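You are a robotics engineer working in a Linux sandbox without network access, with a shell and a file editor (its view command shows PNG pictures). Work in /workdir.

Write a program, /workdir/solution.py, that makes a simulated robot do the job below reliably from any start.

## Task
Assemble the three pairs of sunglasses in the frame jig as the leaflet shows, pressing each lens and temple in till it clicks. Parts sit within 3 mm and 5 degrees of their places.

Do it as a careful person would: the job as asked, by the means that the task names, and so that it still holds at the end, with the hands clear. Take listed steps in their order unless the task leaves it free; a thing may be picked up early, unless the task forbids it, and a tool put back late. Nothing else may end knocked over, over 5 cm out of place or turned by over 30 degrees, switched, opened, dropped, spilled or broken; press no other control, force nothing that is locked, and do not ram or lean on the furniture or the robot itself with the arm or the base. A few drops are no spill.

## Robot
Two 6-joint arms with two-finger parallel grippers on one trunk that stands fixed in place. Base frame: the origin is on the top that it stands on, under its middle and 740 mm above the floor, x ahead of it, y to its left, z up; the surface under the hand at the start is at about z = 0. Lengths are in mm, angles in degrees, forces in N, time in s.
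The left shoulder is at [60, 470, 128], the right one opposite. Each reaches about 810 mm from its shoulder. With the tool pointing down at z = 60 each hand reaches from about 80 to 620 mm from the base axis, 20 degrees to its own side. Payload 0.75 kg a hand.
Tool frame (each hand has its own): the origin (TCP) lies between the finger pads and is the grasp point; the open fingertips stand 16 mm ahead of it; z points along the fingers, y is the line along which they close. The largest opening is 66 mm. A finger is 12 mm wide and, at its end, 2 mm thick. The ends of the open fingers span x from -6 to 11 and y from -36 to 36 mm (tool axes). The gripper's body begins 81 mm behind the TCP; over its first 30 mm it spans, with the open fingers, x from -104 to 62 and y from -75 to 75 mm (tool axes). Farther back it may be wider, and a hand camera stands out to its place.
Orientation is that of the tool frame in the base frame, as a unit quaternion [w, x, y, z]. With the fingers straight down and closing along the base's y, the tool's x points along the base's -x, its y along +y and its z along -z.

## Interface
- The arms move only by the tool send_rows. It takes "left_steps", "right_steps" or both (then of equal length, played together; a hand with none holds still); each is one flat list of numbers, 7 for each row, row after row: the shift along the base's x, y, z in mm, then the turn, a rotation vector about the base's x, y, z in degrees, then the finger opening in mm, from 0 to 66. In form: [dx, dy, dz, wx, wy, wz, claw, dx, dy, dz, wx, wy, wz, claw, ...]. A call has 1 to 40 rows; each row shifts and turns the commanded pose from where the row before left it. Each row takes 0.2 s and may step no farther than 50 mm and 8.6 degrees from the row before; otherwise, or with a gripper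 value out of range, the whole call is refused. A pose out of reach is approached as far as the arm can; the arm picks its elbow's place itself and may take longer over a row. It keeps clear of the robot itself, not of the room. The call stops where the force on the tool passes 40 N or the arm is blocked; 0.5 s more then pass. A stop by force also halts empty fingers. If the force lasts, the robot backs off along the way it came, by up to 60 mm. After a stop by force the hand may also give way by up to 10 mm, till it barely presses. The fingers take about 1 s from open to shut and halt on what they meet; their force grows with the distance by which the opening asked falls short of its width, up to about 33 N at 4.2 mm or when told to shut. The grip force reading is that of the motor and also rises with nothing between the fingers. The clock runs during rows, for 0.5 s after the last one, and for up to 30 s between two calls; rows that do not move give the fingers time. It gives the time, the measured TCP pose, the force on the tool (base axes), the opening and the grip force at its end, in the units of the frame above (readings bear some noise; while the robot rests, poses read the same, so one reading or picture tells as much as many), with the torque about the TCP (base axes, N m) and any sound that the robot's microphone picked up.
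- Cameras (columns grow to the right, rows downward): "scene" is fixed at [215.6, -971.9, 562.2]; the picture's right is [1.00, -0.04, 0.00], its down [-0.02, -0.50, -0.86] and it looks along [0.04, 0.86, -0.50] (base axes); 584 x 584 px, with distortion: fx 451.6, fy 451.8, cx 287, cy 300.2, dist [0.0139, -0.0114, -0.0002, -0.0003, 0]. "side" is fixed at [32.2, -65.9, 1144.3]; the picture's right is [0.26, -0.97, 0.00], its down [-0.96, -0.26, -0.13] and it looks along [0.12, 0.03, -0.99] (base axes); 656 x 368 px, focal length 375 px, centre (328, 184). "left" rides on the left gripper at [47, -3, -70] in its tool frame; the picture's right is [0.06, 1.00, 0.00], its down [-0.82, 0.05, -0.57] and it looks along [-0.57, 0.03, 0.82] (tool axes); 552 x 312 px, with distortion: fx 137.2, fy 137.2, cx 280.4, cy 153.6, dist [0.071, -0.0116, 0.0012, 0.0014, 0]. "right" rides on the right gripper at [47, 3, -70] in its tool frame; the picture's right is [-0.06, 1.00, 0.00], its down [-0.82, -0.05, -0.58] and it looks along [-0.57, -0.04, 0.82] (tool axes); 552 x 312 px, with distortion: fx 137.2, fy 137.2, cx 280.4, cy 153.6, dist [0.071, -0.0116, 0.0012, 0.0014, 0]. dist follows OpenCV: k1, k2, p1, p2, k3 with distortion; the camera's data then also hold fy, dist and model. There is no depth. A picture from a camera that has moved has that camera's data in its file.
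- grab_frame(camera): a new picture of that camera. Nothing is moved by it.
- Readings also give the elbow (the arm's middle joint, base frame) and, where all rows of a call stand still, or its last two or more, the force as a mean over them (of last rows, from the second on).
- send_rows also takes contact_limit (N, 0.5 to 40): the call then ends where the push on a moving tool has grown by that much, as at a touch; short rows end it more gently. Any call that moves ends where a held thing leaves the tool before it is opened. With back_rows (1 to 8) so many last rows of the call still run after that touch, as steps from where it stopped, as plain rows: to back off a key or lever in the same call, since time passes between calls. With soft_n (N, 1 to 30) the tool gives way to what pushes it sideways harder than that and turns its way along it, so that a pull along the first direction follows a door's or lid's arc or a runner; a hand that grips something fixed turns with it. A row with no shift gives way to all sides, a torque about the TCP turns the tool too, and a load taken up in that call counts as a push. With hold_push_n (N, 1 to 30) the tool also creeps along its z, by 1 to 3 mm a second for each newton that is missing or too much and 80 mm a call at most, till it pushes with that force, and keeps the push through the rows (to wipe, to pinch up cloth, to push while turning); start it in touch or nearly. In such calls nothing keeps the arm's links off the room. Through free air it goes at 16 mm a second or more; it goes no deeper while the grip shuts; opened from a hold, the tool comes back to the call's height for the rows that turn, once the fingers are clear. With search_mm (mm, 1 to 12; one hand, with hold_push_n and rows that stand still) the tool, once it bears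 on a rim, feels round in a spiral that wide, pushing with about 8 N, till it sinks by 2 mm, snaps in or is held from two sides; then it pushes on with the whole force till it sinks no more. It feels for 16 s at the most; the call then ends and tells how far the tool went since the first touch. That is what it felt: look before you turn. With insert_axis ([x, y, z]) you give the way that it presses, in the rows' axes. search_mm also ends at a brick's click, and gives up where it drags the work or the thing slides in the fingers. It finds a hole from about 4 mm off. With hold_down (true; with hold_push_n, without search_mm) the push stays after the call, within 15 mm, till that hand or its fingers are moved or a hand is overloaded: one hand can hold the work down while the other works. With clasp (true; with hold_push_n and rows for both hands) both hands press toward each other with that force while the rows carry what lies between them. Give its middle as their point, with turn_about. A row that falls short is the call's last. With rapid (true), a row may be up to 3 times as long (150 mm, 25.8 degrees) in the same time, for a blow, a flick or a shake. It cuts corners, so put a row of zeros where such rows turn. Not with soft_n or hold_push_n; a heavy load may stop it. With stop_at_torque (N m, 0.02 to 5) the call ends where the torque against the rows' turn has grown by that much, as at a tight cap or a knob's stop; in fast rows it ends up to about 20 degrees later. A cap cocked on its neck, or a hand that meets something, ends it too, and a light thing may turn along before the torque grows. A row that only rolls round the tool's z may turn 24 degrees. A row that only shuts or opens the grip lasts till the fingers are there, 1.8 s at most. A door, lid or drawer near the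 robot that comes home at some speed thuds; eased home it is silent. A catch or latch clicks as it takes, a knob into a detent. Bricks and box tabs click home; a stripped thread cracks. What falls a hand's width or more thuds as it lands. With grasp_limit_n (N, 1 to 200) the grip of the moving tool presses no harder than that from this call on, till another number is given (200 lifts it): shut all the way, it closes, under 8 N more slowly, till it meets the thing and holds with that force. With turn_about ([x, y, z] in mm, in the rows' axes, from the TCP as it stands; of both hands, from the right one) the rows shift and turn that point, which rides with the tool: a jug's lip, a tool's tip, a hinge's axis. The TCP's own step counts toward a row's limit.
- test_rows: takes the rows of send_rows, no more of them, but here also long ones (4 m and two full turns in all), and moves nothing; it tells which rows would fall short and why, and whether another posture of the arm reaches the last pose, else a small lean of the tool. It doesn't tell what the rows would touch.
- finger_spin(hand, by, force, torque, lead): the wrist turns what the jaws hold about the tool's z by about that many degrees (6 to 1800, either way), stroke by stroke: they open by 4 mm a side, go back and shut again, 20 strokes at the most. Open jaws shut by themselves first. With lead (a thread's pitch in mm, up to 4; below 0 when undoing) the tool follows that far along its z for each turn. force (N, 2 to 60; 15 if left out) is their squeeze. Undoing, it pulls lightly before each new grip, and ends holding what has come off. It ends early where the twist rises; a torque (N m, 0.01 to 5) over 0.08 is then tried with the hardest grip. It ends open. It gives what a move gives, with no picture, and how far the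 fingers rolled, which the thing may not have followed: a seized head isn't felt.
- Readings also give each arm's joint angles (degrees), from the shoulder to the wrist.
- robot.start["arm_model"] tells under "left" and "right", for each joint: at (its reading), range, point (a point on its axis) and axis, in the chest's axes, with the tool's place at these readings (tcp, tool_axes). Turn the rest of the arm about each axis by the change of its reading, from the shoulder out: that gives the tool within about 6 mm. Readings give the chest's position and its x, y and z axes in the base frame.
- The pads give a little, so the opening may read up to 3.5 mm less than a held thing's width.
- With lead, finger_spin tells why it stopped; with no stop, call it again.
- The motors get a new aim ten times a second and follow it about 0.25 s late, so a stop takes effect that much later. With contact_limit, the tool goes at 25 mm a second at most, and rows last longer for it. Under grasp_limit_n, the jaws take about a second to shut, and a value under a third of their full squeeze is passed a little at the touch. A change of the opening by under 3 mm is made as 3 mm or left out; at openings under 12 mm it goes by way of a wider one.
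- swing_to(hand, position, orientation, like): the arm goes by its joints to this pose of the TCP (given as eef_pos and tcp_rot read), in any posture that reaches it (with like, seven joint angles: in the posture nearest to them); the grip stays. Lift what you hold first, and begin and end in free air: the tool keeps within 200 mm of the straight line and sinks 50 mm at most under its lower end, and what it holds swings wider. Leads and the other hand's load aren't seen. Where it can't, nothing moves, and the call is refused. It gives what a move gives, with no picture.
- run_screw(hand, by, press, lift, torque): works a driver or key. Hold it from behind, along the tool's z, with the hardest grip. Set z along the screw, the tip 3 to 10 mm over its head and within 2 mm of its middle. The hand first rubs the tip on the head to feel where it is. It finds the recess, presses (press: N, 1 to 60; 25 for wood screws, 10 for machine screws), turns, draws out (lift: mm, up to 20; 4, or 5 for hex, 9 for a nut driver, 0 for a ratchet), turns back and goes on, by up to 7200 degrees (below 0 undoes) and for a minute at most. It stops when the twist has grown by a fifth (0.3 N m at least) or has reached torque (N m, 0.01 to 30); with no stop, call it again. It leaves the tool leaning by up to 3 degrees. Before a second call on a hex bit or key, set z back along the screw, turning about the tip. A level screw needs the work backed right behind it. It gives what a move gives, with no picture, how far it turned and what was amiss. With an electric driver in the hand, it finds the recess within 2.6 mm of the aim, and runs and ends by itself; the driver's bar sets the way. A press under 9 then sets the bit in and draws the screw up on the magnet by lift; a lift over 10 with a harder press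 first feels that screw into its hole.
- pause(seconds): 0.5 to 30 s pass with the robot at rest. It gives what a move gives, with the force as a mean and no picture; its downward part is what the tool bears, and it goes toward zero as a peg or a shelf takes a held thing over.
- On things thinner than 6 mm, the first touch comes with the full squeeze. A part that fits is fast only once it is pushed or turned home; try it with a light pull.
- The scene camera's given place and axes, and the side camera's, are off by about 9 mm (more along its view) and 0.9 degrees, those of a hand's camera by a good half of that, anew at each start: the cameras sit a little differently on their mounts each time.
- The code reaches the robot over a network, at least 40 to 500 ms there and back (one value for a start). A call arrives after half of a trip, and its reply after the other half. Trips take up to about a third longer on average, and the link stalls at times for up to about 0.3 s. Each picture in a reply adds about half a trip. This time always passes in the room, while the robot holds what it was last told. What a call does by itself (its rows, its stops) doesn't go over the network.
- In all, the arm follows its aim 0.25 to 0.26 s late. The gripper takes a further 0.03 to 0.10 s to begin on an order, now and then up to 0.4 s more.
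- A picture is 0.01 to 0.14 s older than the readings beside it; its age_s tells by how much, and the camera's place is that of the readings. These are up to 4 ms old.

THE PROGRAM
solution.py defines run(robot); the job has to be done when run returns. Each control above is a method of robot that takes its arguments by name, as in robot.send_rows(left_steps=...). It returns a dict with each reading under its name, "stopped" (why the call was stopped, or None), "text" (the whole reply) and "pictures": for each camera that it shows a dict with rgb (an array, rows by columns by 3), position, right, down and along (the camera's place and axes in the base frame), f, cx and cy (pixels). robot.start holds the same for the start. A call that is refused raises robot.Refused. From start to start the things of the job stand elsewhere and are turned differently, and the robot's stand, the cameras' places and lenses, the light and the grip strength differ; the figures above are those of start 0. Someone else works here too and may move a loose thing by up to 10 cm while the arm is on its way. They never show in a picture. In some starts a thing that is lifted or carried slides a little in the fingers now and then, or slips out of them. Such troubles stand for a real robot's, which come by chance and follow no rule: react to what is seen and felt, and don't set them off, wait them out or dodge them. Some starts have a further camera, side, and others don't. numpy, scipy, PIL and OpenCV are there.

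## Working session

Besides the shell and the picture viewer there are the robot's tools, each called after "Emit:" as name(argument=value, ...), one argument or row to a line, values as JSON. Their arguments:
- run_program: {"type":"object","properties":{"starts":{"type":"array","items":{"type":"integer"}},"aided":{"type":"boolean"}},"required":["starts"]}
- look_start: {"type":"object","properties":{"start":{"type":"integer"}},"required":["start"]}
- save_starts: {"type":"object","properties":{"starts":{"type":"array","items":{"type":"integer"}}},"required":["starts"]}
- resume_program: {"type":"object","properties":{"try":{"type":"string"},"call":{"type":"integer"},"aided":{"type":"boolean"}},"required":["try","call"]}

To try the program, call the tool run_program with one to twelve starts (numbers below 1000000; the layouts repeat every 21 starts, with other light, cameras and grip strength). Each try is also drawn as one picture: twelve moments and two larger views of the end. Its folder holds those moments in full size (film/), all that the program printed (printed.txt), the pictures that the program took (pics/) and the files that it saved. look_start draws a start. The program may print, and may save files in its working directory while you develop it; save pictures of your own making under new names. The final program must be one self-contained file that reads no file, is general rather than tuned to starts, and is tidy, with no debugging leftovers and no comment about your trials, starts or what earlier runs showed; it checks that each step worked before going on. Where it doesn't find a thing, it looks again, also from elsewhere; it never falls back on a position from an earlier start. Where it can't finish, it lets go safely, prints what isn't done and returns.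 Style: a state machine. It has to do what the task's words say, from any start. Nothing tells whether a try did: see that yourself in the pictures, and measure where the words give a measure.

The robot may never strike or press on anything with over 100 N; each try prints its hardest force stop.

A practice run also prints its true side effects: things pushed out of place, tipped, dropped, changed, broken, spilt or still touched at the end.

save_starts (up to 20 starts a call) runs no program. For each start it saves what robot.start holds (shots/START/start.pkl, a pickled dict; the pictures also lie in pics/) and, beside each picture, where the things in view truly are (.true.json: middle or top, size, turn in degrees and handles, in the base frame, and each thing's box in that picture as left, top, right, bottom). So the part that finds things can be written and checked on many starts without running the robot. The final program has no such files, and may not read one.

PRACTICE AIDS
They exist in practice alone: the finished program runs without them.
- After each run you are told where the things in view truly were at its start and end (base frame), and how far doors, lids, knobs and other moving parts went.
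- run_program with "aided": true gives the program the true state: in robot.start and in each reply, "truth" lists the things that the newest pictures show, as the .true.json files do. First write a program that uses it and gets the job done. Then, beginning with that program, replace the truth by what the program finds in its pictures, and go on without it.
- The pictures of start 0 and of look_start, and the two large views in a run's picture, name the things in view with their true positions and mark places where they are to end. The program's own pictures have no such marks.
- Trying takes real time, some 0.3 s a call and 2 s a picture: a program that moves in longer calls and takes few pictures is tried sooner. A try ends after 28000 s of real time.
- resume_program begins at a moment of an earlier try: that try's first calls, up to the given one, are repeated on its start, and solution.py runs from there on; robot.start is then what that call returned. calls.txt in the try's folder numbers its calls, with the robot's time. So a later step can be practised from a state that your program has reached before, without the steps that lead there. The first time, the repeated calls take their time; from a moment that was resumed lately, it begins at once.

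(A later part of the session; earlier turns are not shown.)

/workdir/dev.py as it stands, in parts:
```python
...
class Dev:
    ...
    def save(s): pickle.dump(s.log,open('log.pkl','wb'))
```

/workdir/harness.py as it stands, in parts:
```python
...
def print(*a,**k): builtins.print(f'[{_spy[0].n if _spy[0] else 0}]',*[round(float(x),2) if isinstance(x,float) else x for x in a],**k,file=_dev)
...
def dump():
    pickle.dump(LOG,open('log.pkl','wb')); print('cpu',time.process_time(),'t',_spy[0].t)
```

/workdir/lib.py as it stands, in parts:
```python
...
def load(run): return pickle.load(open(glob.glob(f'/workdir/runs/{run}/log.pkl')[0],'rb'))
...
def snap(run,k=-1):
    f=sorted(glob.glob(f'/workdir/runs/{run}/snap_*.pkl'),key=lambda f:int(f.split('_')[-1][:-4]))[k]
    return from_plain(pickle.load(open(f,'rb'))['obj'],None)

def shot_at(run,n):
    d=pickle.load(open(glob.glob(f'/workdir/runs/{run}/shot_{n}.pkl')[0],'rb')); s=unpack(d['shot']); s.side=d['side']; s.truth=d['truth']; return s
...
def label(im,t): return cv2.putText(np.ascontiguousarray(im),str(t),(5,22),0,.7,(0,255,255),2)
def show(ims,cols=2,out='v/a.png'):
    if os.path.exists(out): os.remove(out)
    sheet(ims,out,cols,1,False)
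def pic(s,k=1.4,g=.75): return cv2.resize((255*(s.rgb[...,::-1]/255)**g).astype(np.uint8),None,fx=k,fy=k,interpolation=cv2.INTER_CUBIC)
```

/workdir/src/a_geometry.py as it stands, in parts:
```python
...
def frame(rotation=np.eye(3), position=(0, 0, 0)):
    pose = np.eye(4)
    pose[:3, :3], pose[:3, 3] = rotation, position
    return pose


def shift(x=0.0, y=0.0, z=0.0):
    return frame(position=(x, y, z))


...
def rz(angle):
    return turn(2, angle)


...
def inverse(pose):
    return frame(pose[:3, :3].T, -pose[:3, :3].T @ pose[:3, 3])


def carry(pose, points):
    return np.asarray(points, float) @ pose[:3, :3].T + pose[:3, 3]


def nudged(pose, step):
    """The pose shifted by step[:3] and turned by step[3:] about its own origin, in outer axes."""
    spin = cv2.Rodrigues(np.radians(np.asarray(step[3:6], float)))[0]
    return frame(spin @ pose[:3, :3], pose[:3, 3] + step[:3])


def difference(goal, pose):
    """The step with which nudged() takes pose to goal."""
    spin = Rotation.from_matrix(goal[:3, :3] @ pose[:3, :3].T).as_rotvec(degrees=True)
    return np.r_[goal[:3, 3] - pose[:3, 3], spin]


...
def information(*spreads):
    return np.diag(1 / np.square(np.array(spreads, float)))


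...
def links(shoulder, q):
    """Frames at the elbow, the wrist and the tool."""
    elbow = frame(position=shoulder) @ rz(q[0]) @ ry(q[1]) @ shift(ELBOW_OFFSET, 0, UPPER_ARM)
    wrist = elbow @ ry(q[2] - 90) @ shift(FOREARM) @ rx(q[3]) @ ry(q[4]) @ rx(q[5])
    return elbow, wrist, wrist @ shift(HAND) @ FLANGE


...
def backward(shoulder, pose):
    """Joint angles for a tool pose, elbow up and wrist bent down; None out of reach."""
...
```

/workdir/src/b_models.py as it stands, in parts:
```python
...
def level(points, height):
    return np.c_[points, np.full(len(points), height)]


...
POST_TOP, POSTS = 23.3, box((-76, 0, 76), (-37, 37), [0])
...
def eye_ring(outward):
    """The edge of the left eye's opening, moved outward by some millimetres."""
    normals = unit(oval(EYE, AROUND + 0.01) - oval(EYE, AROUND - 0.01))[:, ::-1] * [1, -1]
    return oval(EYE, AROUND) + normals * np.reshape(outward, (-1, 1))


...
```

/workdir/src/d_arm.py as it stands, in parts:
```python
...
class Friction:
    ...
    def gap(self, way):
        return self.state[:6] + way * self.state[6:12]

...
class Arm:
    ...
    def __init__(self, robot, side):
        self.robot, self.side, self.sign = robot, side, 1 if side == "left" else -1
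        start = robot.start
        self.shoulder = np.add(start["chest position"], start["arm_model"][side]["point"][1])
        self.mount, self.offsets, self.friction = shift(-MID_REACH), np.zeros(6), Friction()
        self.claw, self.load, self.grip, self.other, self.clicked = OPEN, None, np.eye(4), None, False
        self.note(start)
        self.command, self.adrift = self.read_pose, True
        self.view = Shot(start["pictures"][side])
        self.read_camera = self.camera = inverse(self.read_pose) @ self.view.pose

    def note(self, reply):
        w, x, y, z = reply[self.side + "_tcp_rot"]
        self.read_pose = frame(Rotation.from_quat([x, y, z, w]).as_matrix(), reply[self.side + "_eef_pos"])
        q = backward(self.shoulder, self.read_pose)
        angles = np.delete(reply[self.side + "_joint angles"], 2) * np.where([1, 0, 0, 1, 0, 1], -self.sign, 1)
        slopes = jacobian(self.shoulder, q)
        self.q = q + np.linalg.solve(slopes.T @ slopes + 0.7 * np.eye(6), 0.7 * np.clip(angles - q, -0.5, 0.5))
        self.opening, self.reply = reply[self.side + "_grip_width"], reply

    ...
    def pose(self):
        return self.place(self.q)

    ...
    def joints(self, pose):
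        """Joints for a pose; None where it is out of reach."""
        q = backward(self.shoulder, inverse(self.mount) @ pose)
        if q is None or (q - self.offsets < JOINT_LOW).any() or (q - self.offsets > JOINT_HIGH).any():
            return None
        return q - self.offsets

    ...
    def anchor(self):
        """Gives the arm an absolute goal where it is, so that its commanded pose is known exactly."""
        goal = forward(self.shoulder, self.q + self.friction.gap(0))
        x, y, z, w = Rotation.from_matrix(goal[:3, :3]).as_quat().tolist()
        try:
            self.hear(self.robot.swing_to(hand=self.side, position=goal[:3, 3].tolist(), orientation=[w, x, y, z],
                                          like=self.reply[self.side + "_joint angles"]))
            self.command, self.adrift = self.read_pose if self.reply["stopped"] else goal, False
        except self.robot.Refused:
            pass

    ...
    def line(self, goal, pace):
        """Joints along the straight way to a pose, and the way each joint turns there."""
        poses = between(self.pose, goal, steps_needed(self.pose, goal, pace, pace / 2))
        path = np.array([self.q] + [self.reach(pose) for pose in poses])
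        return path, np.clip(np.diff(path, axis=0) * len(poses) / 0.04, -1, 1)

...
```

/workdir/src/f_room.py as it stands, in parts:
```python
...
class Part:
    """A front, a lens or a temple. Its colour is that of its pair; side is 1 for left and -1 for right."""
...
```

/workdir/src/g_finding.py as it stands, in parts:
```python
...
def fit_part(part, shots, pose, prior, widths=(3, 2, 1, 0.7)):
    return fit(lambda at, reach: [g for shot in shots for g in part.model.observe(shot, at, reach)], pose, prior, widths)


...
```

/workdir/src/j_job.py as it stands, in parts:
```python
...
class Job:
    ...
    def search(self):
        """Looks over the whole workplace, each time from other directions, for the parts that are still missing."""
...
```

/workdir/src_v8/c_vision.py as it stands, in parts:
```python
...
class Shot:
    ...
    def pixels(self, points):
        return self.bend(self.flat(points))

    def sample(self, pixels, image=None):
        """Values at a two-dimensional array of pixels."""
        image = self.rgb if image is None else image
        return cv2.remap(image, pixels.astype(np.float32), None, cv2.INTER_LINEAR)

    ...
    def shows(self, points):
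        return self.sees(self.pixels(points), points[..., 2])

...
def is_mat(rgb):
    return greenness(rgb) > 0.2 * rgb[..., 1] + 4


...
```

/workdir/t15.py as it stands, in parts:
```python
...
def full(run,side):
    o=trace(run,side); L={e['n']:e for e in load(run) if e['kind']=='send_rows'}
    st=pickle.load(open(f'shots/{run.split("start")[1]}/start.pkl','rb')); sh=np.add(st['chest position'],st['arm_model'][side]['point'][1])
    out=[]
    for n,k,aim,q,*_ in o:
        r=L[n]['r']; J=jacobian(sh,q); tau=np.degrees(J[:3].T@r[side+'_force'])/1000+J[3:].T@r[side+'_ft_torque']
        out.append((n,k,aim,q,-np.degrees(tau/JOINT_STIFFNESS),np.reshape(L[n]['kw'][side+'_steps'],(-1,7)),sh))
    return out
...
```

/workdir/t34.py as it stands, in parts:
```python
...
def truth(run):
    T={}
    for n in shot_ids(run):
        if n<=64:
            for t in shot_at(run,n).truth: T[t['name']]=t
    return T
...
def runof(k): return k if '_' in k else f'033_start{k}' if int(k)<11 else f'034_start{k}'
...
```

```bash
cd /workdir && cat t34.py t35.py | head -70; grep -h "tray" runs/03[34]*/dev.txt | head -22 | cut -c1-100; cat > t44.py <<'E'
from lib import *
ims=[]
for run,ns in (('035_start0',(92,94,100,102,108,110,120,122)),):
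    job=snap(run,0); tray=job.room.fixtures['tray'][0]
    for n in ns:
        s=shot_at(run,n); ims.append(label(pic(s,1.3,1.0),n))
show(ims,2)
E
python t44.py
```

```text
from lib import *
import re,sys,json
def truth(run):
    T={}
    for n in shot_ids(run):
        if n<=64:
            for t in shot_at(run,n).truth: T[t['name']]=t
    return T
def bbox_centre(p):
    C=np.concatenate(p.model.pieces); return carry(p.pose,(C.min(0)+C.max(0))/2)
def survey_shots(run):
    ids=re.search(r'survey \[(.*)\]',open(f'runs/{run}/dev.txt').read())[1]; return [shot_at(run,int(n)) for n in ids.split(',')]
def runof(k): return k if '_' in k else f'033_start{k}' if int(k)<11 else f'034_start{k}'
def report(k,room,P,T):
    R=room.arms[1]; used=set(); out=[]
    for p in P:
        c=carry(inverse(R.mount),bbox_centre(p)); same=[t for t in T.values() if ('in temple' if p.kind=='temple' else 'sunglass front') in t['name']]
        t=min(same,key=lambda t:norm(t['centre'][:2]-c[:2])); d=norm(t['centre'][:2]-c[:2]); hit=d<25 and t['name'] not in used
        if hit: used.add(t['name'])
        if hit or p.quality>.3: out.append(f"{p.kind[0]}{'+' if hit else '-'}{p.quality:.2f}"+(f"({d:.0f})" if hit and d>14 else '' if hit else f"@{p.pose[0,3]:.0f},{p.pose[1,3]:.0f}"))
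    print(k,' '.join(out),'MISSING',[(n[:12],carry(R.mount,t['centre']).round()) for n,t in T.items() if ('in temple' in n or 'sunglass front' in n) and n not in used])
if __name__=='__main__':
  for k in sys.argv[1:]:
    run=runof(k); room=snap(run,0); S=screened(survey_shots(run),room.fixtures); t0=time.process_time()
    P=spot(Part('front'),S,room.relief(),count=8); P+=spot(Part('temple'),without(S,P[:3]),room.relief()); report(k,room,P,truth(run)); print('   ',round(time.process_time()-t0))
    sure=P[:3]+[p for p in P if p.kind=='temple' and p.quality>.5]
    if len(sure)<9: P=sure+spot(Part('temple'),without(S,sure),room.relief()); report(k,room,P,truth(run))
    pickle.dump([(p.kind,p.pose,p.quality,1,0) for p in P],open(f'/tmp/cand_{k}.pkl','wb'))
from t34 import *
def mosaic(S,xs=(-330,340),ys=(-600,120),res=.7,h=3):
    ch=Chart(xs,ys,res); im=np.dstack([blend(ch,S,h,[s.rgb[...,c].copy() for s in S]) for c in (2,1,0)])
    return np.ascontiguousarray((255*(np.clip(im,0,255)/255)**.75).astype(np.uint8)[::-1,::-1]),lambda P:np.c_[(ys[1]-P[:,1])/res,(xs[1]-P[:,0])/res]
if __name__=='__main__':
  ims=[]
  for k in sys.argv[1:]:
    run=runof(k); im,px=mosaic(survey_shots(run),(-200,280),(-570,-130),res=.95)
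    for j,(kind,pose,sc,dk,ti) in enumerate(pickle.load(open(f'/tmp/cand_{k}.pkl','rb'))):
        if kind=='temple':
            u=px(carry(pose,temple_spine(-1)))
            for a in u[::3]: cv2.circle(im,(int(a[0]),int(a[1])),1,(0,255,255) if sc*dk>.38 else (255,0,255),-1)
            cv2.putText(im,f'{sc*dk:.2f}',(int(u[0,0]),int(u[0,1])),0,.4,(255,255,255),1)
    ims.append(label(im,k))
  show(ims,4)
[120] tray [118, 120]
    print('tray',[s.n for s in close_ups(room,R,carry(room.fixtures['tray'][0],POSTS+[0,0,24]),170,2
[116] tray [114, 116]
[107] tray [105, 107]
[120] tray [118, 120]
[111] tray [109, 111]
[116] tray [114, 116]
[109] tray [107, 109]
[116] tray [114, 116]
[117] tray [115, 117]
[116] tray [114, 116]
[116] tray [114, 116]
[111] tray [109, 111]
[108] tray [106, 108]
[116] tray [114, 116]
[121] tray [119, 121]
[120] tray [118, 120]
[116] tray [114, 116]
[117] tray [115, 117]
[116] tray [114, 116]
```

View /workdir/v/a.png

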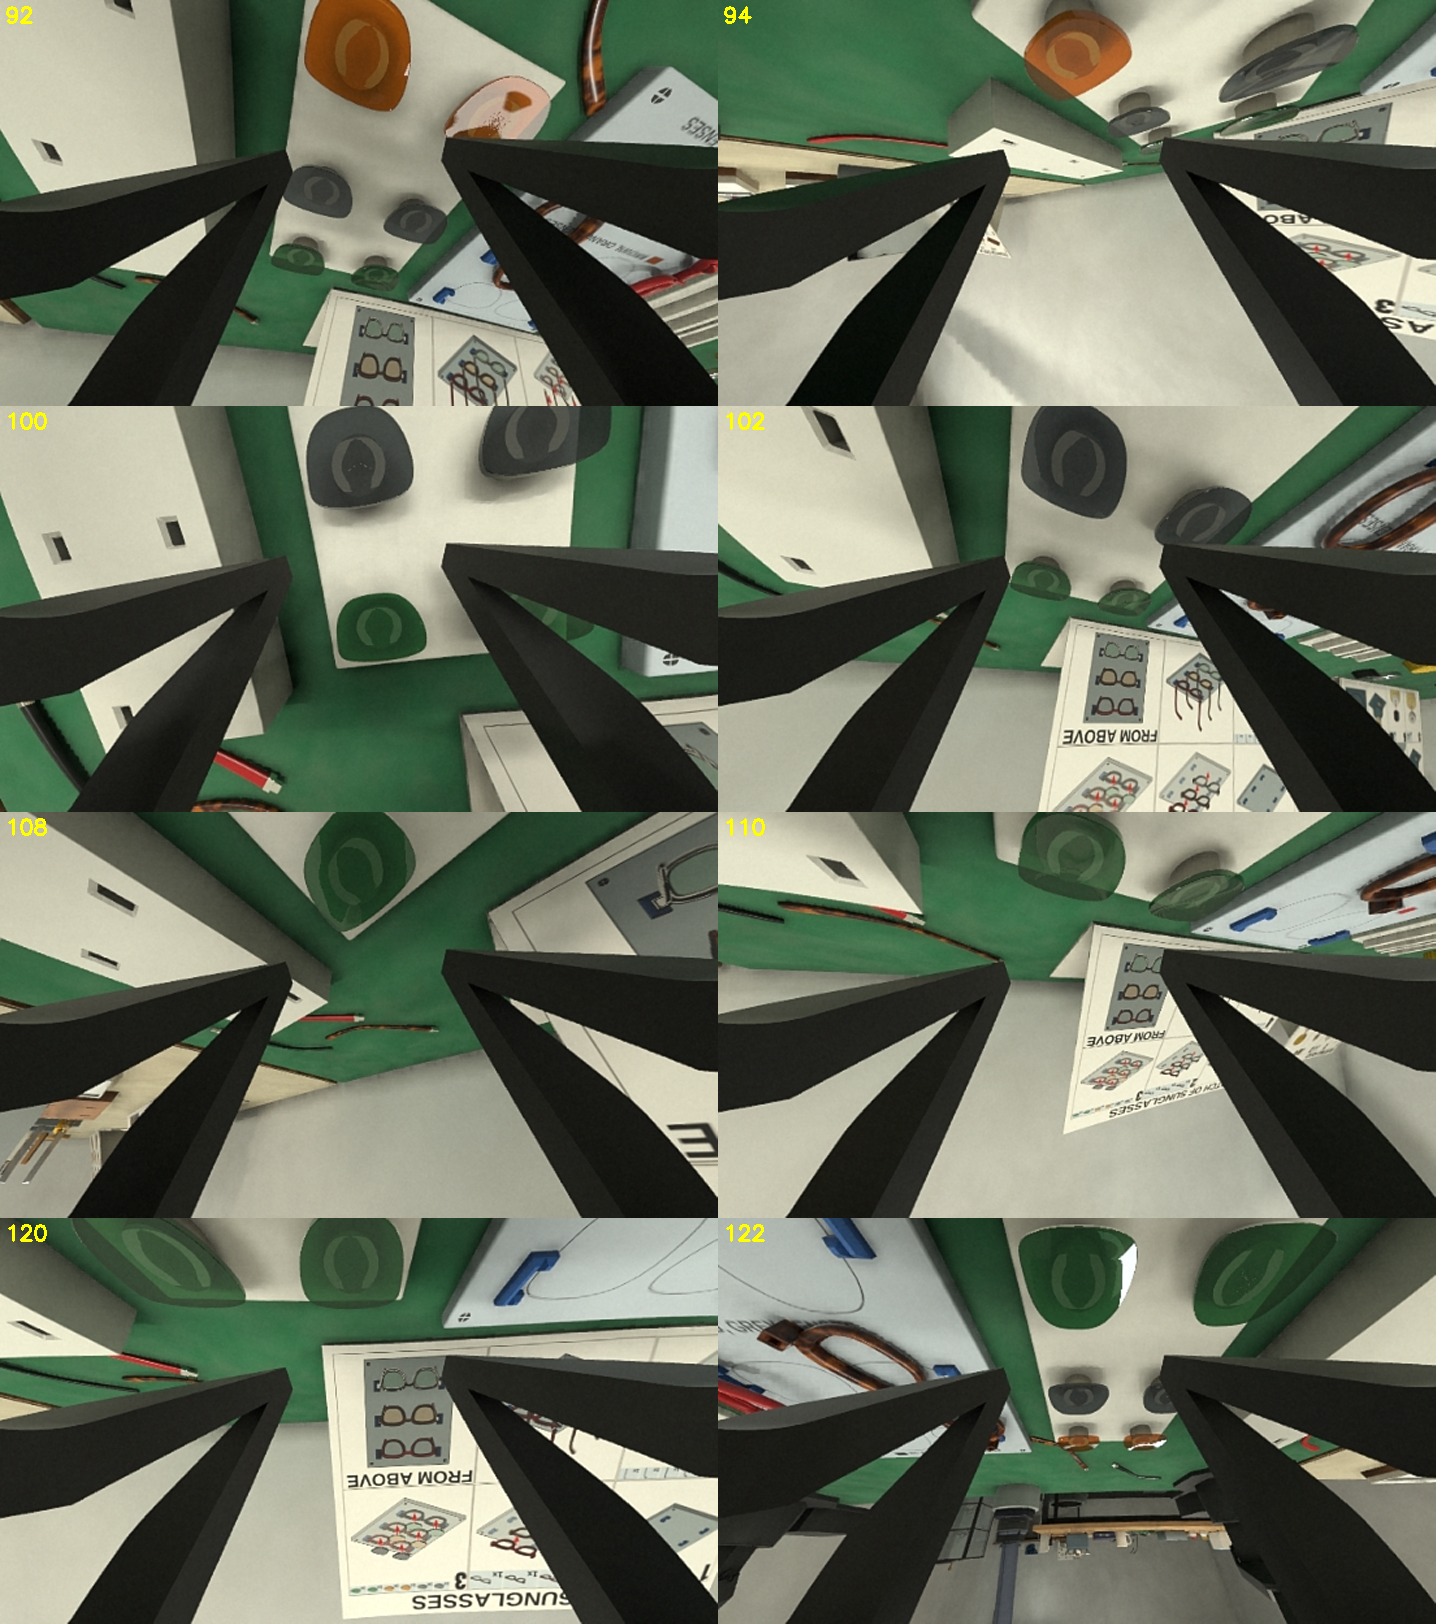

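```bash
cd /workdir && cat > t45.py <<'E'
from t34 import *
out=[]; pairs={c:[] for c in ('green','grey','orange')}
for k in range(21):
    run=runof(str(k))
    try: room=snap(run,0); txt=open(f'runs/{run}/dev.txt').read(); ids=re.search(r'tray \[(.*)\]',txt)[1].split(',')
    except Exception as e: print(k,'none'); continue
    S=[shot_at(run,int(n)) for n in ids]; tray=room.fixtures['tray'][0]; T=truth(run); R=room.arms[1]
    if k==0: print([ (n,t) for n,t in T.items() if 'lens' in n][:2])
    row=[]
    for (x,y,_) in POSTS:
        p=Part('lens',tray@shift(x+1,y,POST_TOP),int(np.sign(y)))
        f=fit_part(p,S,p.pose,information(2,2,.5,.5,.5,3),(4,3,2,1,.7)); d=difference(inverse(tray)@f.pose,inverse(tray)@p.pose); row.append(np.r_[d,f.score])
        c={-76:'orange',0:'grey',76:'green'}[x]
        for s in S:
            a,b=[carry(f.pose,level(eye_ring(o)*[1,p.side],1.5)) for o in (-2.5,3.5)]; ok=s.shows(a)&s.shows(b)
            mat=np.median(s.rgb[is_mat(s.rgb)],0)
            for u,v in zip(s.sample(s.pixels(a)[None])[0][ok],s.sample(s.pixels(b)[None])[0][ok]): pairs[c].append(np.r_[k,u,v,mat])
    row=np.array(row); out.append(row); print(k,row.mean(0),row.std(0)[[0,1,5]],row[:,6].min().round(2))
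pickle.dump(pairs,open('/tmp/pairs.pkl','wb'))
E
python t45.py
```

```text
[('green left-hand lens', {'name': 'green left-hand lens', 'centre': [430.0, -143.0, 25.0], 'size': [46.0, 36.0, 3.0], 'yaw': -90.0, 'tilt': 0, 'foot_top_z': [23.0, 27.0]}), ('green right-hand lens', {'name': 'green right-hand lens', 'centre': [430.0, -217.0, 25.0], 'size': [46.0, 36.0, 3.0], 'yaw': -90.0, 'tilt': 0, 'foot_top_z': [23.0, 27.0]})]
0 [-0.79 -0.81  0.54  0.13 -0.17 -0.5   0.78] [0.41 0.7  0.31] 0.0
1 none
2 [-0.7  -0.22 -0.15 -0.   -0.18 -0.13  0.85] [0.19 0.83 0.55] 0.71
3 [-0.38 -1.17  0.78  0.14 -0.15 -0.56  0.9 ] [0.39 0.81 0.41] 0.81
4 [0. 0. 0. 0. 0. 0. 0.] [0. 0. 0.] 0.0
5 [-1.11 -0.3  -0.01 -0.06 -0.21  0.04  0.9 ] [0.21 0.71 0.94] 0.8
6 [-1.01 -0.02  0.01  0.04 -0.11 -0.26  0.8 ] [0.66 0.73 0.47] 0.0
7 [-0.72  0.14  0.01  0.04 -0.28 -0.06  0.89] [0.23 0.75 0.67] 0.73
8 [-1.11  0.11  0.38  0.04 -0.02 -0.17  0.96] [0.22 0.73 0.34] 0.83
9 [-1.5  -0.54 -0.29 -0.09 -0.25 -0.06  0.93] [0.19 0.75 0.73] 0.86
10 [-1.47 -0.3  -0.25 -0.01 -0.26  0.43  0.88] [0.1  0.78 0.93] 0.72
11 [-0.86 -0.4   0.75 -0.02 -0.02  0.1   0.87] [0.22 0.64 0.76] 0.74
12 [-1.67  0.11  0.43 -0.1  -0.22  0.29  0.91] [0.41 0.85 0.41] 0.86
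13 [-0.81 -0.72  0.42  0.04 -0.23  0.15  0.9 ] [0.32 0.83 0.83] 0.81
14 [-1.16 -0.09  0.28 -0.01 -0.26 -0.49  0.91] [0.14 0.97 1.05] 0.78
15 [-1.1  -0.13  0.28  0.01 -0.03 -0.16  0.94] [0.19 0.54 0.44] 0.9
16 [-1.08 -0.41 -0.6   0.1  -0.16 -0.18  0.92] [0.19 0.57 0.5 ] 0.81
17 [-0.21 -0.82  0.12  0.05 -0.05  0.14  0.87] [0.13 0.5  0.43] 0.78
18 none
19 [-1.46  0.19 -0.1   0.02 -0.24 -0.03  0.9 ] [0.14 0.8  0.82] 0.77
20 [-0.93 -0.12  0.44 -0.02 -0.16 -0.39  0.89] [0.24 0.73 1.26] 0.68
```

```bash
cd /workdir && cat > t46.py <<'E'
from t34 import *
P=pickle.load(open('/tmp/pairs.pkl','rb'))
ims=[]
im=np.full((900,1400,3),255,np.uint8)
col={'green':(0,160,0),'grey':(90,90,90),'orange':(0,120,255)}
def feat(u,m): l=np.log((u+4)/(m+4)); return np.c_[l[:,0]-l[:,1],l[:,2]-l[:,1],l[:,1]]
for c,v in P.items():
    v=np.array(v); u,o,m=v[:,1:4],v[:,4:7],v[:,7:10]; onmat=is_mat(o); fu,fo=feat(u,m),feat(o,m)
    for nm,sel in (('white',~onmat&(fo[:,2]>.35)),('mat',onmat)):
        print(c,nm,sel.sum(),'in',np.percentile(fu[sel],[10,50,90],axis=0).T.round(2).tolist(),'out',np.median(fo[sel],0))
    for f,cc in ((fu,col[c]),(fo,(255,200,200))):
        for a in f[::3]:
            cv2.circle(im,(int(150+a[0]*280),int(450-a[1]*300)),1,cc,-1); cv2.circle(im,(int(850+a[0]*280),int(450-a[2]*300)),1,cc,-1)
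cv2.imwrite('v/a.png',im)
run=runof('4'); room=snap(run,0); print(room.fixtures['tray'][0][:3,3], re.search(r'tray \[(.*)\]',open(f'runs/{run}/dev.txt').read())[0])
E
python t46.py
```

```text
green white 573 in [[0.0, 0.18, 0.27], [-0.11, 0.0, 0.06], [-0.36, -0.23, -0.07]] out [0.57 0.28 0.53]
green mat 606 in [[0.12, 0.19, 0.3], [-0.04, 0.01, 0.1], [-0.43, -0.17, -0.03]] out [ 0.07  0.03 -0.13]
grey white 1223 in [[0.48, 0.52, 0.55], [0.3, 0.34, 0.36], [-0.66, -0.49, -0.06]] out [0.58 0.29 0.56]
grey mat 174 in [[0.41, 0.48, 0.54], [0.25, 0.29, 0.35], [-0.78, -0.58, 0.19]] out [ 0.1   0.05 -0.23]
orange white 566 in [[1.01, 1.16, 1.2], [-0.77, -0.61, -0.18], [-0.44, -0.26, -0.09]] out [0.58 0.28 0.6 ]
orange mat 484 in [[0.77, 1.12, 1.2], [-0.76, -0.58, -0.11], [-0.61, -0.25, -0.13]] out [ 0.12 -0.01 -0.1 ]
[  -1.13 -200.07    0.  ] tray [109, 111]
```

View /workdir/v/a.png

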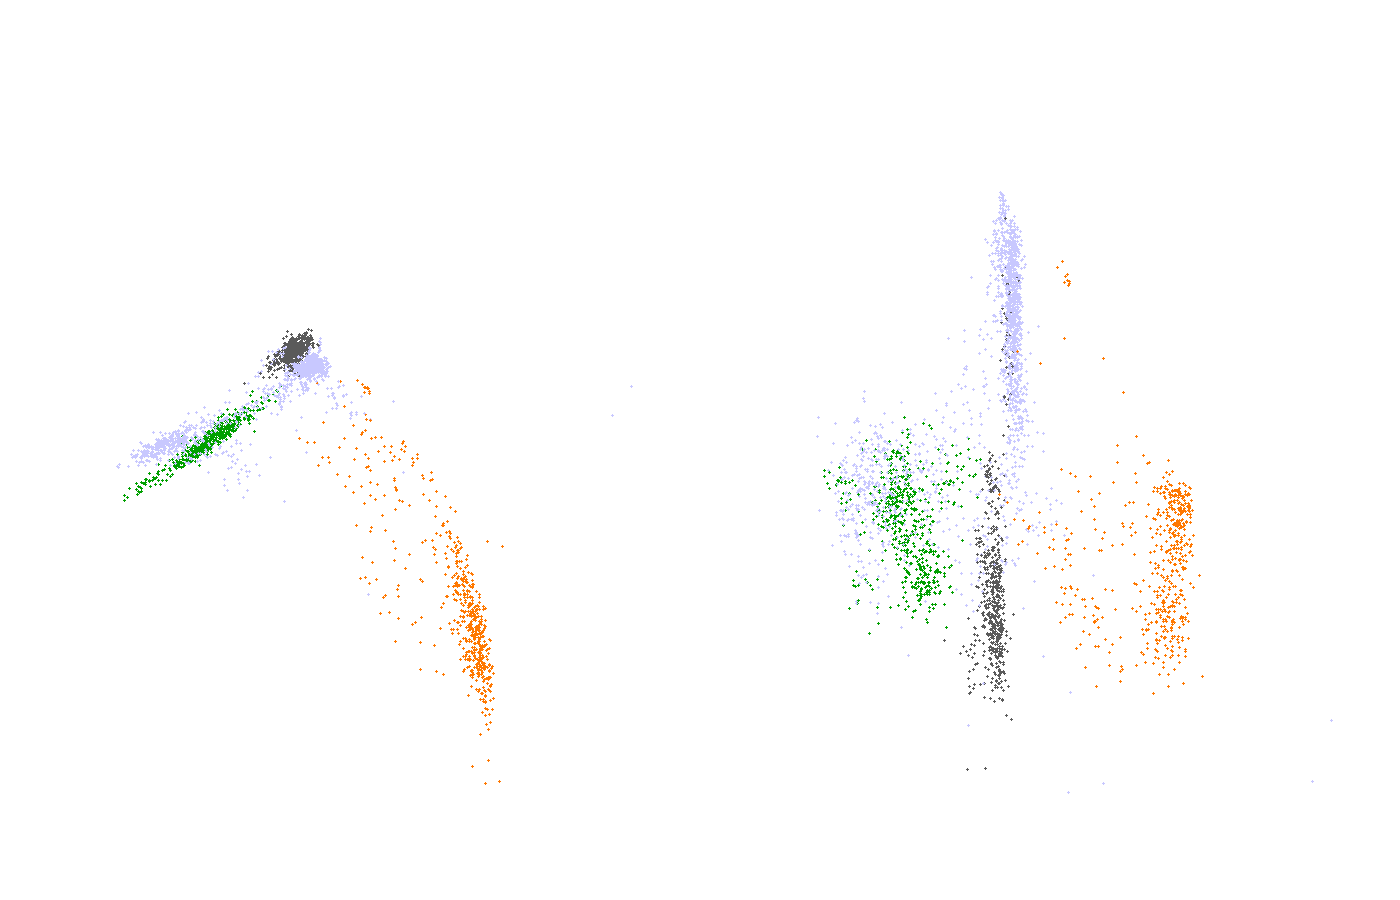

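```bash
cd /workdir && cat > t47.py <<'E'
from t34 import *
run='035_start0'; job=snap(run,0); R=job.room.arms[1]; print(R.camera)
for n,c in ((92,(-77.6,-237.7,25.3)),(94,(-77.6,-237.7,25.3)),(100,(-1.8,-237.5,25.7))):
    s=shot_at(run,n); print(s.pixels(np.array(c)),carry(inverse(s.tool),c),s.focal,s.centre)
run=runof('4')
for n in (109,111): s=shot_at(run,n); print(s.pose[:3,3],s.pixels(np.array([0,-200,24.])))
show([pic(shot_at(run,n),1) for n in (109,111)],2)
E
python t47.py; grep -n "rides on" -A0 -r runs/033_start4/*.txt | head -2
```

```text
[[ -0.07  -0.82  -0.57  32.01]
 [  1.    -0.06  -0.04   1.94]
 [ -0.    -0.57   0.82 -57.2 ]
 [  0.     0.     0.     1.  ]]
[277.84  43.88] [36.79  1.08 43.31] [137.2 137.2] [280.4 153.6]
[274.26  48.94] [34.83 -1.18 44.75] [137.2 137.2] [280.4 153.6]
[274.45  43.09] [37.25 -0.78 43.18] [137.2 137.2] [280.4 153.6]
[-216.98 -300.07   21.58] [5307.   5180.06]
[-216.92 -300.6    21.95] [5307.   5180.06]
```

View /workdir/v/a.png

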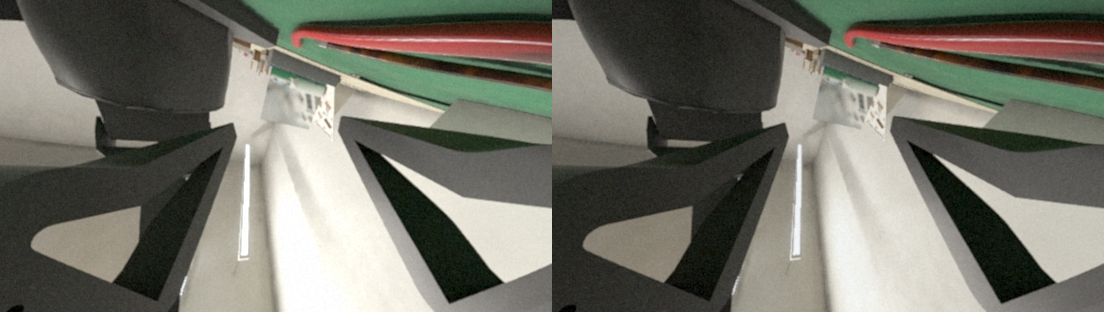

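```bash
cd /workdir && grep -E "PICK|LAY_IN|PRESS|for the|hover|down|shut|in hand|front [0-9]|descend|laid|F |DONE|SETBACK" runs/035_start15/dev.txt | awk '/lens/{f=1} f' | cut -c1-150 | head -90
```

```text
[269]    for the red pair's left lens : assemble red lens 1 [  -1.11 -163.22   25.45] right cost 2.27 open 46.2 [-1.2  -6.47 17.82] [ 0.    0.56 -0.83
[269] PICK t 531.1 cpu 74.72
[271]    hover 271 0.88 52 [ 0.37 -0.13  0.03  0.34  0.03  0.1 ]
[272]    descend [1.3  0.97 1.54] [ 0.32  0.25 -0.18]
[274]    descend [-0.71  0.56  1.18] [ 0.    0.44 -0.11]
[280]    down [ 0.72  0.71 -0.56] 17.17
[281]    shut 34.2
[283]    in hand 283 0.95 36 34.2 [ 0.15 -2.89  0.57  0.54 -0.27  0.87]
[283] LAY_IN t 553.3 cpu 75.33
[285]    in hand 285 0.89 36 34.2 [ 0.25  0.48 -1.28 -2.69  0.61 -0.38]
[285]    front 285 0.9 222 [ 0.02  0.53 -0.45 -0.1  -0.17  0.11]
[286]    descend [0.06 2.3  7.03] [ 0.7  -0.16 -0.22]
[288]    descend [-1.27 -1.27 -2.04] [-0.16 -0.02  0.05]
[290]    descend [-0.02  0.79  0.02] [ 0.13 -0.2   0.07]
[296]    laid [ 0.41  0.18 -0.47] [-0.41 -0.18  3.74  0.    0.25 -0.18]
[299] PRESS t 576.2 cpu 75.58
[302]    descend [1.24 0.11 1.99] [ 0.23 -0.06  0.13]
[304]    F 4 [-1.06  4.62  4.91] [9.0, 9.6, 12.7] False
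[305]    F 8 [-1.39  4.54  4.93] [4.4, 5.1, 14.4] False
[306]    F 12 [-2.52  3.44  4.12] [8.6, 10.6, 16.8] True
[308] DONE the red pair's left lens
[308]    for the brown pair's left lens : assemble brown lens 1 [ -77.11 -163.22   24.85] right cost 1.1 open 46.2 [-1.2  -7.04 15.82] [-0.    0.21 -0
[308] PICK t 588.9 cpu 75.73
[310]    hover 310 1.0 48 [ 0.11  0.48  0.33 -0.07  0.08  0.06]
[311]    descend [ 0.39 -0.2  -0.39] [ 0.03 -0.12  0.18]
[315]    down [-0.25 -0.61 -0.27] 16.85
[316]    shut 34.2
[318]    in hand 318 0.99 47 34.2 [ 0.25  0.23 -0.06  1.17 -1.2   0.15]
[318] LAY_IN t 605.9 cpu 76.21
[320]    in hand 320 0.84 48 34.2 [ 2.45 -0.2  -0.72  0.32 -8.62 -0.76]
[320]    front 320 0.83 149 [-0.51  1.68  1.37  0.27  0.08  0.25]
[321]    descend [0.79 1.18 5.57] [ 0.43 -0.    0.06]
[323]    descend [-0.55 -0.01 -0.9 ] [-0.11  0.1   0.2 ]
[328]    laid [-0.27  0.15  0.52] [ 0.27 -0.15  4.3  -0.32  0.11 -0.17]
[331] PRESS t 624.3 cpu 76.4
[334]    descend [ 0.87 -2.4  -2.26] [-0.61  0.15 -0.19]
[336]    descend [-0.57  0.43 -0.58] [-0.06  0.24  0.26]
[338]    F 4 [-0.21  4.7   1.98] [6.2, 9.0, 11.9] False
[339]    F 8 [-0.31  4.32  2.01] [5.5, 8.5, 12.3] False
[340]    F 12 [-0.99  3.22  1.99] [7.3, 11.9, 16.6] False
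[341]    F 16 [-1.63  2.6   1.36] [3.4, 6.6, 15.7] True
[343] DONE the brown pair's left lens
[343]    for the black pair's left lens : assemble black lens 1 [  75.37 -162.82   25.14] right cost 0.8 open 46.2 [-1.2   0.01 17.32] [ 0.    0.21 -0
[343] PICK t 641.9 cpu 76.58
[345]    hover 345 0.9 51 [-0.19 -0.38 -0.24 -0.2   0.29 -0.08]
[346]    descend [-0.54 -0.75  0.16] [-0.14 -0.07  0.08]
[351]    down [-0.15  0.2  -0.23] 16.58
[352]    shut 34.2
[354]    in hand 354 0.94 40 34.2 [ 0.09 -0.29  0.08 -0.65 -1.04 -1.38]
[354] LAY_IN t 660.4 cpu 77.1
[356]    in hand 356 0.69 41 34.2 [-0.8  -0.11  0.96 -2.01 -0.65  1.68]
[356]    front 356 0.95 184 [ 0.17  0.21 -0.93 -0.16 -0.08  0.19]
[357]    descend [1.19 0.05 1.84] [ 0.21 -0.37  0.07]
[362]    laid [ 0.13 -0.14 -0.35] [-0.13  0.14  2.96 -0.23  0.35 -0.13]
[365] PRESS t 675.4 cpu 77.28
[368]    descend [ 0.39 -0.08 -0.61] [-0.45  0.02  0.27]
[370]    F 4 [0.05 6.42 2.89] [4.2, 12.3, 13.6] False
[371]    F 8 [-0.25  5.98  2.91] [6.3, 15.2, 15.6] False
[372]    F 12 [-1.02  5.    2.  ] [3.6, 6.2, 13.5] True
[374] DONE the black pair's left lens
[374]    for the red pair's right lens : assemble red lens -1 [  -1.03 -236.84   25.47] right cost 0.8 open 46.2 [-1.2   0.01 17.32] [ 0.    0.21 -0.9
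[374] PICK t 687.9 cpu 77.4
[376]    hover 376 0.99 50 [ 0.48 -0.46 -0.4  -0.02  0.46 -0.11]
[377]    descend [-0.64  0.47  0.32] [-0.05  0.18  0.02]
[381]    down [ 0.21 -0.23  0.33] 16.75
[382]    shut 34.2
[384]    in hand 384 1.0 42 34.2 [-0.11 -0.59  0.7  -0.83 -1.19  1.1 ]
[384] LAY_IN t 701.5 cpu 77.86
[386]    in hand 386 0.79 43 34.2 [-0.35 -0.09  0.69 -1.32 -0.39 -0.15]
[386]    front 386 0.79 152 [-1.04 -0.72  0.37 -0.11  0.16 -0.38]
[387]    descend [1.34 0.12 6.33] [ 0.4  -0.51 -0.05]
[389]    descend [ 0.98 -0.39  0.65] [0.24 0.06 0.28]
[393]    laid [ 0.22  0.23 -0.17] [-0.22 -0.23  1.77 -0.21 -0.12 -0.05]
[396] PRESS t 719.2 cpu 78.03
[399]    descend [-0.02  1.93 -0.84] [-0.07 -0.21  0.26]
[401]    F 4 [-0.53  4.04  1.8 ] [-4.9, -6.6, 8.6] False
[402]    F 8 [-0.77  3.69  1.53] [-2.2, -0.4, 14.3] False
[403]    F 12 [-1.52  3.36  0.72] [-5.4, -5.9, 12.8] True
[405] DONE the red pair's right lens
[405]    for the brown pair's right lens : assemble brown lens -1 [ -77.   -237.13   24.67] right cost 0.0 open 46.2 [-1.2  3.6 15.9] [ 0.  0. -1.] []
[405] PICK t 731.9 cpu 78.14
[407]    hover 407 1.0 51 [ 0.31  0.24  0.18 -0.65  0.1  -0.11]
[408]    descend [-0.05 -0.95  0.29] [-0.31  0.08  0.33]
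[414]    down [1.04 1.04 0.21] 16.54
[415]    shut 34.2
[417]    in hand 417 0.98 46 34.2 [ 0.22 -2.47 -0.36 -1.48 -0.27  1.31]
[417] LAY_IN t 748.0 cpu 78.63
[419]    in hand 419 0.78 47 34.2 [ 0.42 -0.04 -1.44  1.21  3.68 -3.68]
[419]    front 419 0.73 143 [-0.42 -1.87  0.15 -0.38  0.09 -0.16]
[420]    descend [0.54 0.88 5.57] [ 0.51 -0.44  0.01]
```

```bash
cd /workdir && cat t43.py; python t43.py 035_start15 282 296 | cut -c1-200; python t43.py 035_start15 317 324 | cut -c1-200
```

```text
from lib import *
import sys
run,a,b=sys.argv[1],int(sys.argv[2]),int(sys.argv[3]); side=sys.argv[4] if len(sys.argv)>4 else 'right'
job=snap(run,0); A=job.room.arms[side=='right']; last=None
for e in load(run):
    if a-1<=e['n']<=b:
        A.note(e['r']); st=np.reshape(e['kw'].get(side+'_steps',[0]*7),(-1,7))
        if last is not None: print(e['n'],len(st),'cmd',st[:,:6].sum(0),'dq',A.q-last[0],'dp',carry(A.pose,PADS)-last[1],e['r'][side+'_force'])
        last=A.q,carry(A.pose,PADS)
print(A.q,last[1])
282 6 cmd [ 2.87  0.44 44.05  0.83 -1.8   0.01] dq [-0.09 -3.48 -1.86 -4.41  3.89  5.27] dp [ 0.32 -0.18 30.08] [-0.8, 0.6, -5.7]
284 10 cmd [ 75.05 197.13 -20.67  -1.84   1.34   0.26] dq [ 11.84  36.69 -61.33 -15.35  15.69  30.02] dp [ 76.65 196.99 -10.34] [-12.3, -13.4, -1.6]
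286 5 cmd [-0.58  1.83 -3.79  1.81 -3.33 -1.31] dq [ 0.8  -0.23  5.09 -0.8  -6.91 -0.66] dp [  0.62   0.49 -23.75] [12.6, 12.8, -1.5]
287 6 cmd [ 1.21  2.46 26.78  0.88 -0.45 -0.2 ] dq [ 0.13 -0.64 -2.33 -0.71  2.73  1.7 ] dp [-0.73  2.83 18.31] [4.4, 4.6, -2.3]
288 4 cmd [ -0.36  -4.85 -43.46  -1.72   1.74  -0.22] dq [-0.1   0.37  1.4   0.94 -2.4  -1.22] dp [ 2.07  0.73 -9.21] [1.7, 2.6, 3.9]
289 5 cmd [ 0.2   4.44 45.42  1.81 -1.83  0.19] dq [-0.03 -0.69 -1.33 -0.41  1.92  0.86] dp [-0.3   0.59 13.69] [4.3, 6.6, -3.6]
290 5 cmd [ -3.65  -3.23 -46.22  -1.98   1.9    0.14] dq [ 0.    0.45  2.07  0.4  -2.06 -0.94] dp [ -0.94  -2.65 -15.76] [1.8, 0.8, 3.4]
291 2 cmd [ 0.19 -0.06 -2.07  0.    0.    0.  ] dq [ 0.02  0.09  0.16  0.08 -0.31 -0.12] dp [ 0.06  0.2  -1.59] [3.8, 3.5, 2.9]
292 2 cmd [-0.1   0.26 -1.82  0.    0.    0.  ] dq [-0.01  0.09  0.09  0.14 -0.11 -0.1 ] dp [-0.2   0.01 -1.31] [3.0, 3.0, 3.8]
293 2 cmd [-0.07  0.08 -1.36  0.    0.    0.  ] dq [ 0.03  0.09  0.13  0.03 -0.21 -0.08] dp [-0.17  0.08 -1.5 ] [2.5, 2.2, 3.2]
294 2 cmd [-0.13  0.13 -1.32  0.    0.    0.  ] dq [-0.    0.09  0.08  0.08 -0.13 -0.1 ] dp [-0.08 -0.   -1.3 ] [2.9, 1.7, 4.0]
295 2 cmd [ 0.02  0.03 -1.47  0.    0.    0.  ] dq [ 0.01  0.08  0.08  0.07 -0.19 -0.09] dp [ 0.03  0.2  -1.1 ] [2.5, 2.2, 4.0]
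296 2 cmd [ 0.13 -0.07 -1.15  0.    0.    0.  ] dq [ 0.   -0.01  0.07  0.08 -0.11 -0.01] dp [-0.06  0.12 -0.19] [-1.4, -2.6, 4.7]
[ 48.73  48.37  57.27  24.72  50.54 -53.1 ] [78.3  36.85 21.42]
317 6 cmd [ 4.67  4.3  50.46  2.13 -2.07 -0.44] dq [-0.01 -3.73 -2.48 -0.72  5.56  1.1 ] dp [ 0.37  1.1  34.56] [-0.4, -1.1, -6.0]
319 10 cmd [ 71.47 195.82 -23.98  -0.67   0.5   -0.9 ] dq [  6.28  40.12 -63.24  -2.66  21.74  10.32] dp [ 74.15 196.3  -15.22] [-8.3, -15.8, -2.7]
321 6 cmd [ 1.19 -2.8  -1.2  10.64 -0.6   0.35] dq [ -1.68  -5.58  16.16   6.62 -17.55  -5.65] dp [  0.47  -1.22 -19.2 ] [8.4, 13.6, -2.0]
322 6 cmd [ 2.39  1.31 24.98  0.51 -0.61 -0.32] dq [-0.05 -1.07 -2.03 -0.66  2.96  0.95] dp [ 1.53  0.31 20.1 ] [-1.2, -1.6, -5.3]
323 5 cmd [ -3.61  -3.06 -44.67  -2.05   1.69   0.3 ] dq [-0.06  0.67  1.64  0.85 -2.67 -0.91] dp [ -0.19   0.9  -13.65] [1.8, 2.7, 3.4]
324 2 cmd [-2.44  2.19 -0.66  0.    0.    0.  ] dq [ 0.12  0.21  0.04 -0.02 -0.1   0.05] dp [-1.12  0.39 -2.33] [0.2, -1.2, 3.0]
[ 57.31  41.42  65.44  10.92  55.47 143.41] [-2.61 34.6  27.84]
```

```bash
cd /workdir && cat > t48.py <<'E'
from lib import *
import sys
rows=[]
for run in sys.argv[1:]:
    job=snap(run,0); L=load(run)
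    for A in job.room.arms:
        cmd=None; lastq=None
        for e in L:
            r=e['r']; kw=e['kw']
            if A.side+'_eef_pos' not in r: continue
            A.note(r); q=A.q.copy()
            if e['kind']=='swing_to' and kw['hand']==A.side:
                w,x,y,z=kw['orientation']; cmd=frame(Rotation.from_quat([x,y,z,w]).as_matrix(),kw['position']) if not r['stopped'] else None
            elif A.side+'_steps' in kw and cmd is not None:
                st=np.reshape(kw[A.side+'_steps'],(-1,7)); aims=[backward(A.shoulder,cmd)]
                for s in st: cmd=nudged(cmd,s[:6]); aims.append(backward(A.shoulder,cmd))
                if r['stopped'] or 'out of reach' in r['text']: cmd=None
                elif lastq is not None and all(a is not None for a in aims):
                    aims=np.array(aims); d=np.diff(aims,axis=0); dq=q-lastq
                    mono=(np.abs(d[len(d)//3:].sum(0))>0.95*np.abs(d[len(d)//3:]).sum(0))&(np.sign(d[len(d)//3:].sum(0))==np.sign(dq))
                    el,wr,tool=links(A.shoulder,q); u=rz(q[0])[:3,0]; rad=[(p[:3,3]-A.shoulder)@u for p in (el,wr,tool)]
                    rows.append(np.r_[int(run.split('start')[1]),A.sign,e['n'],aims[-1]-q,dq,mono,rad,np.abs(d).max(0)])
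            lastq=q
R=np.array(rows); np.save('/tmp/fr.npy',R); print(R.shape)
im=np.full((1000,1500,3),255,np.uint8)
keys=sorted(set(map(tuple,R[:,:2].astype(int))))
for kk,key in enumerate(keys[:4]):
  r=R[(R[:,0]==key[0])&(R[:,1]==key[1])]; gap,dq,mono,rad=r[:,3:9],r[:,9:15],r[:,15:21],r[:,21:24]
  for jj,(j,x) in enumerate(((0,rad[:,1]),(1,.35*rad[:,0]+.45*rad[:,1]+.2*rad[:,2]),(2,.7*(rad[:,1]-rad[:,0])+.3*(rad[:,2]-rad[:,0])),(4,rad[:,2]-rad[:,1]+200))):
    ox,oy=370*kk+10,250*jj+125; cv2.line(im,(ox,oy),(ox+350,oy),(200,200,200)); cv2.putText(im,f'{key} q{j+1}',(ox,oy-105),0,.5,(0,0,0))
    sc=100 if j in(0,4) else 40
    for v in (-1,1): cv2.line(im,(ox,oy+v*sc),(ox+350,oy+v*sc),(230,230,230))
    for g,d,m,xx in zip(gap[:,j],dq[:,j],mono[:,j],x):
        if m and abs(d)>.3: cv2.circle(im,(int(ox+xx*.6),int(oy-g*sc)),2 if abs(d)<8 else 3,(0,0,255) if d>0 else (255,0,0),-1 if abs(d)<8 else 1)
cv2.imwrite('v/a.png',im)
E
python t48.py 035_start0 035_start15
```

```text
(883, 30)
```

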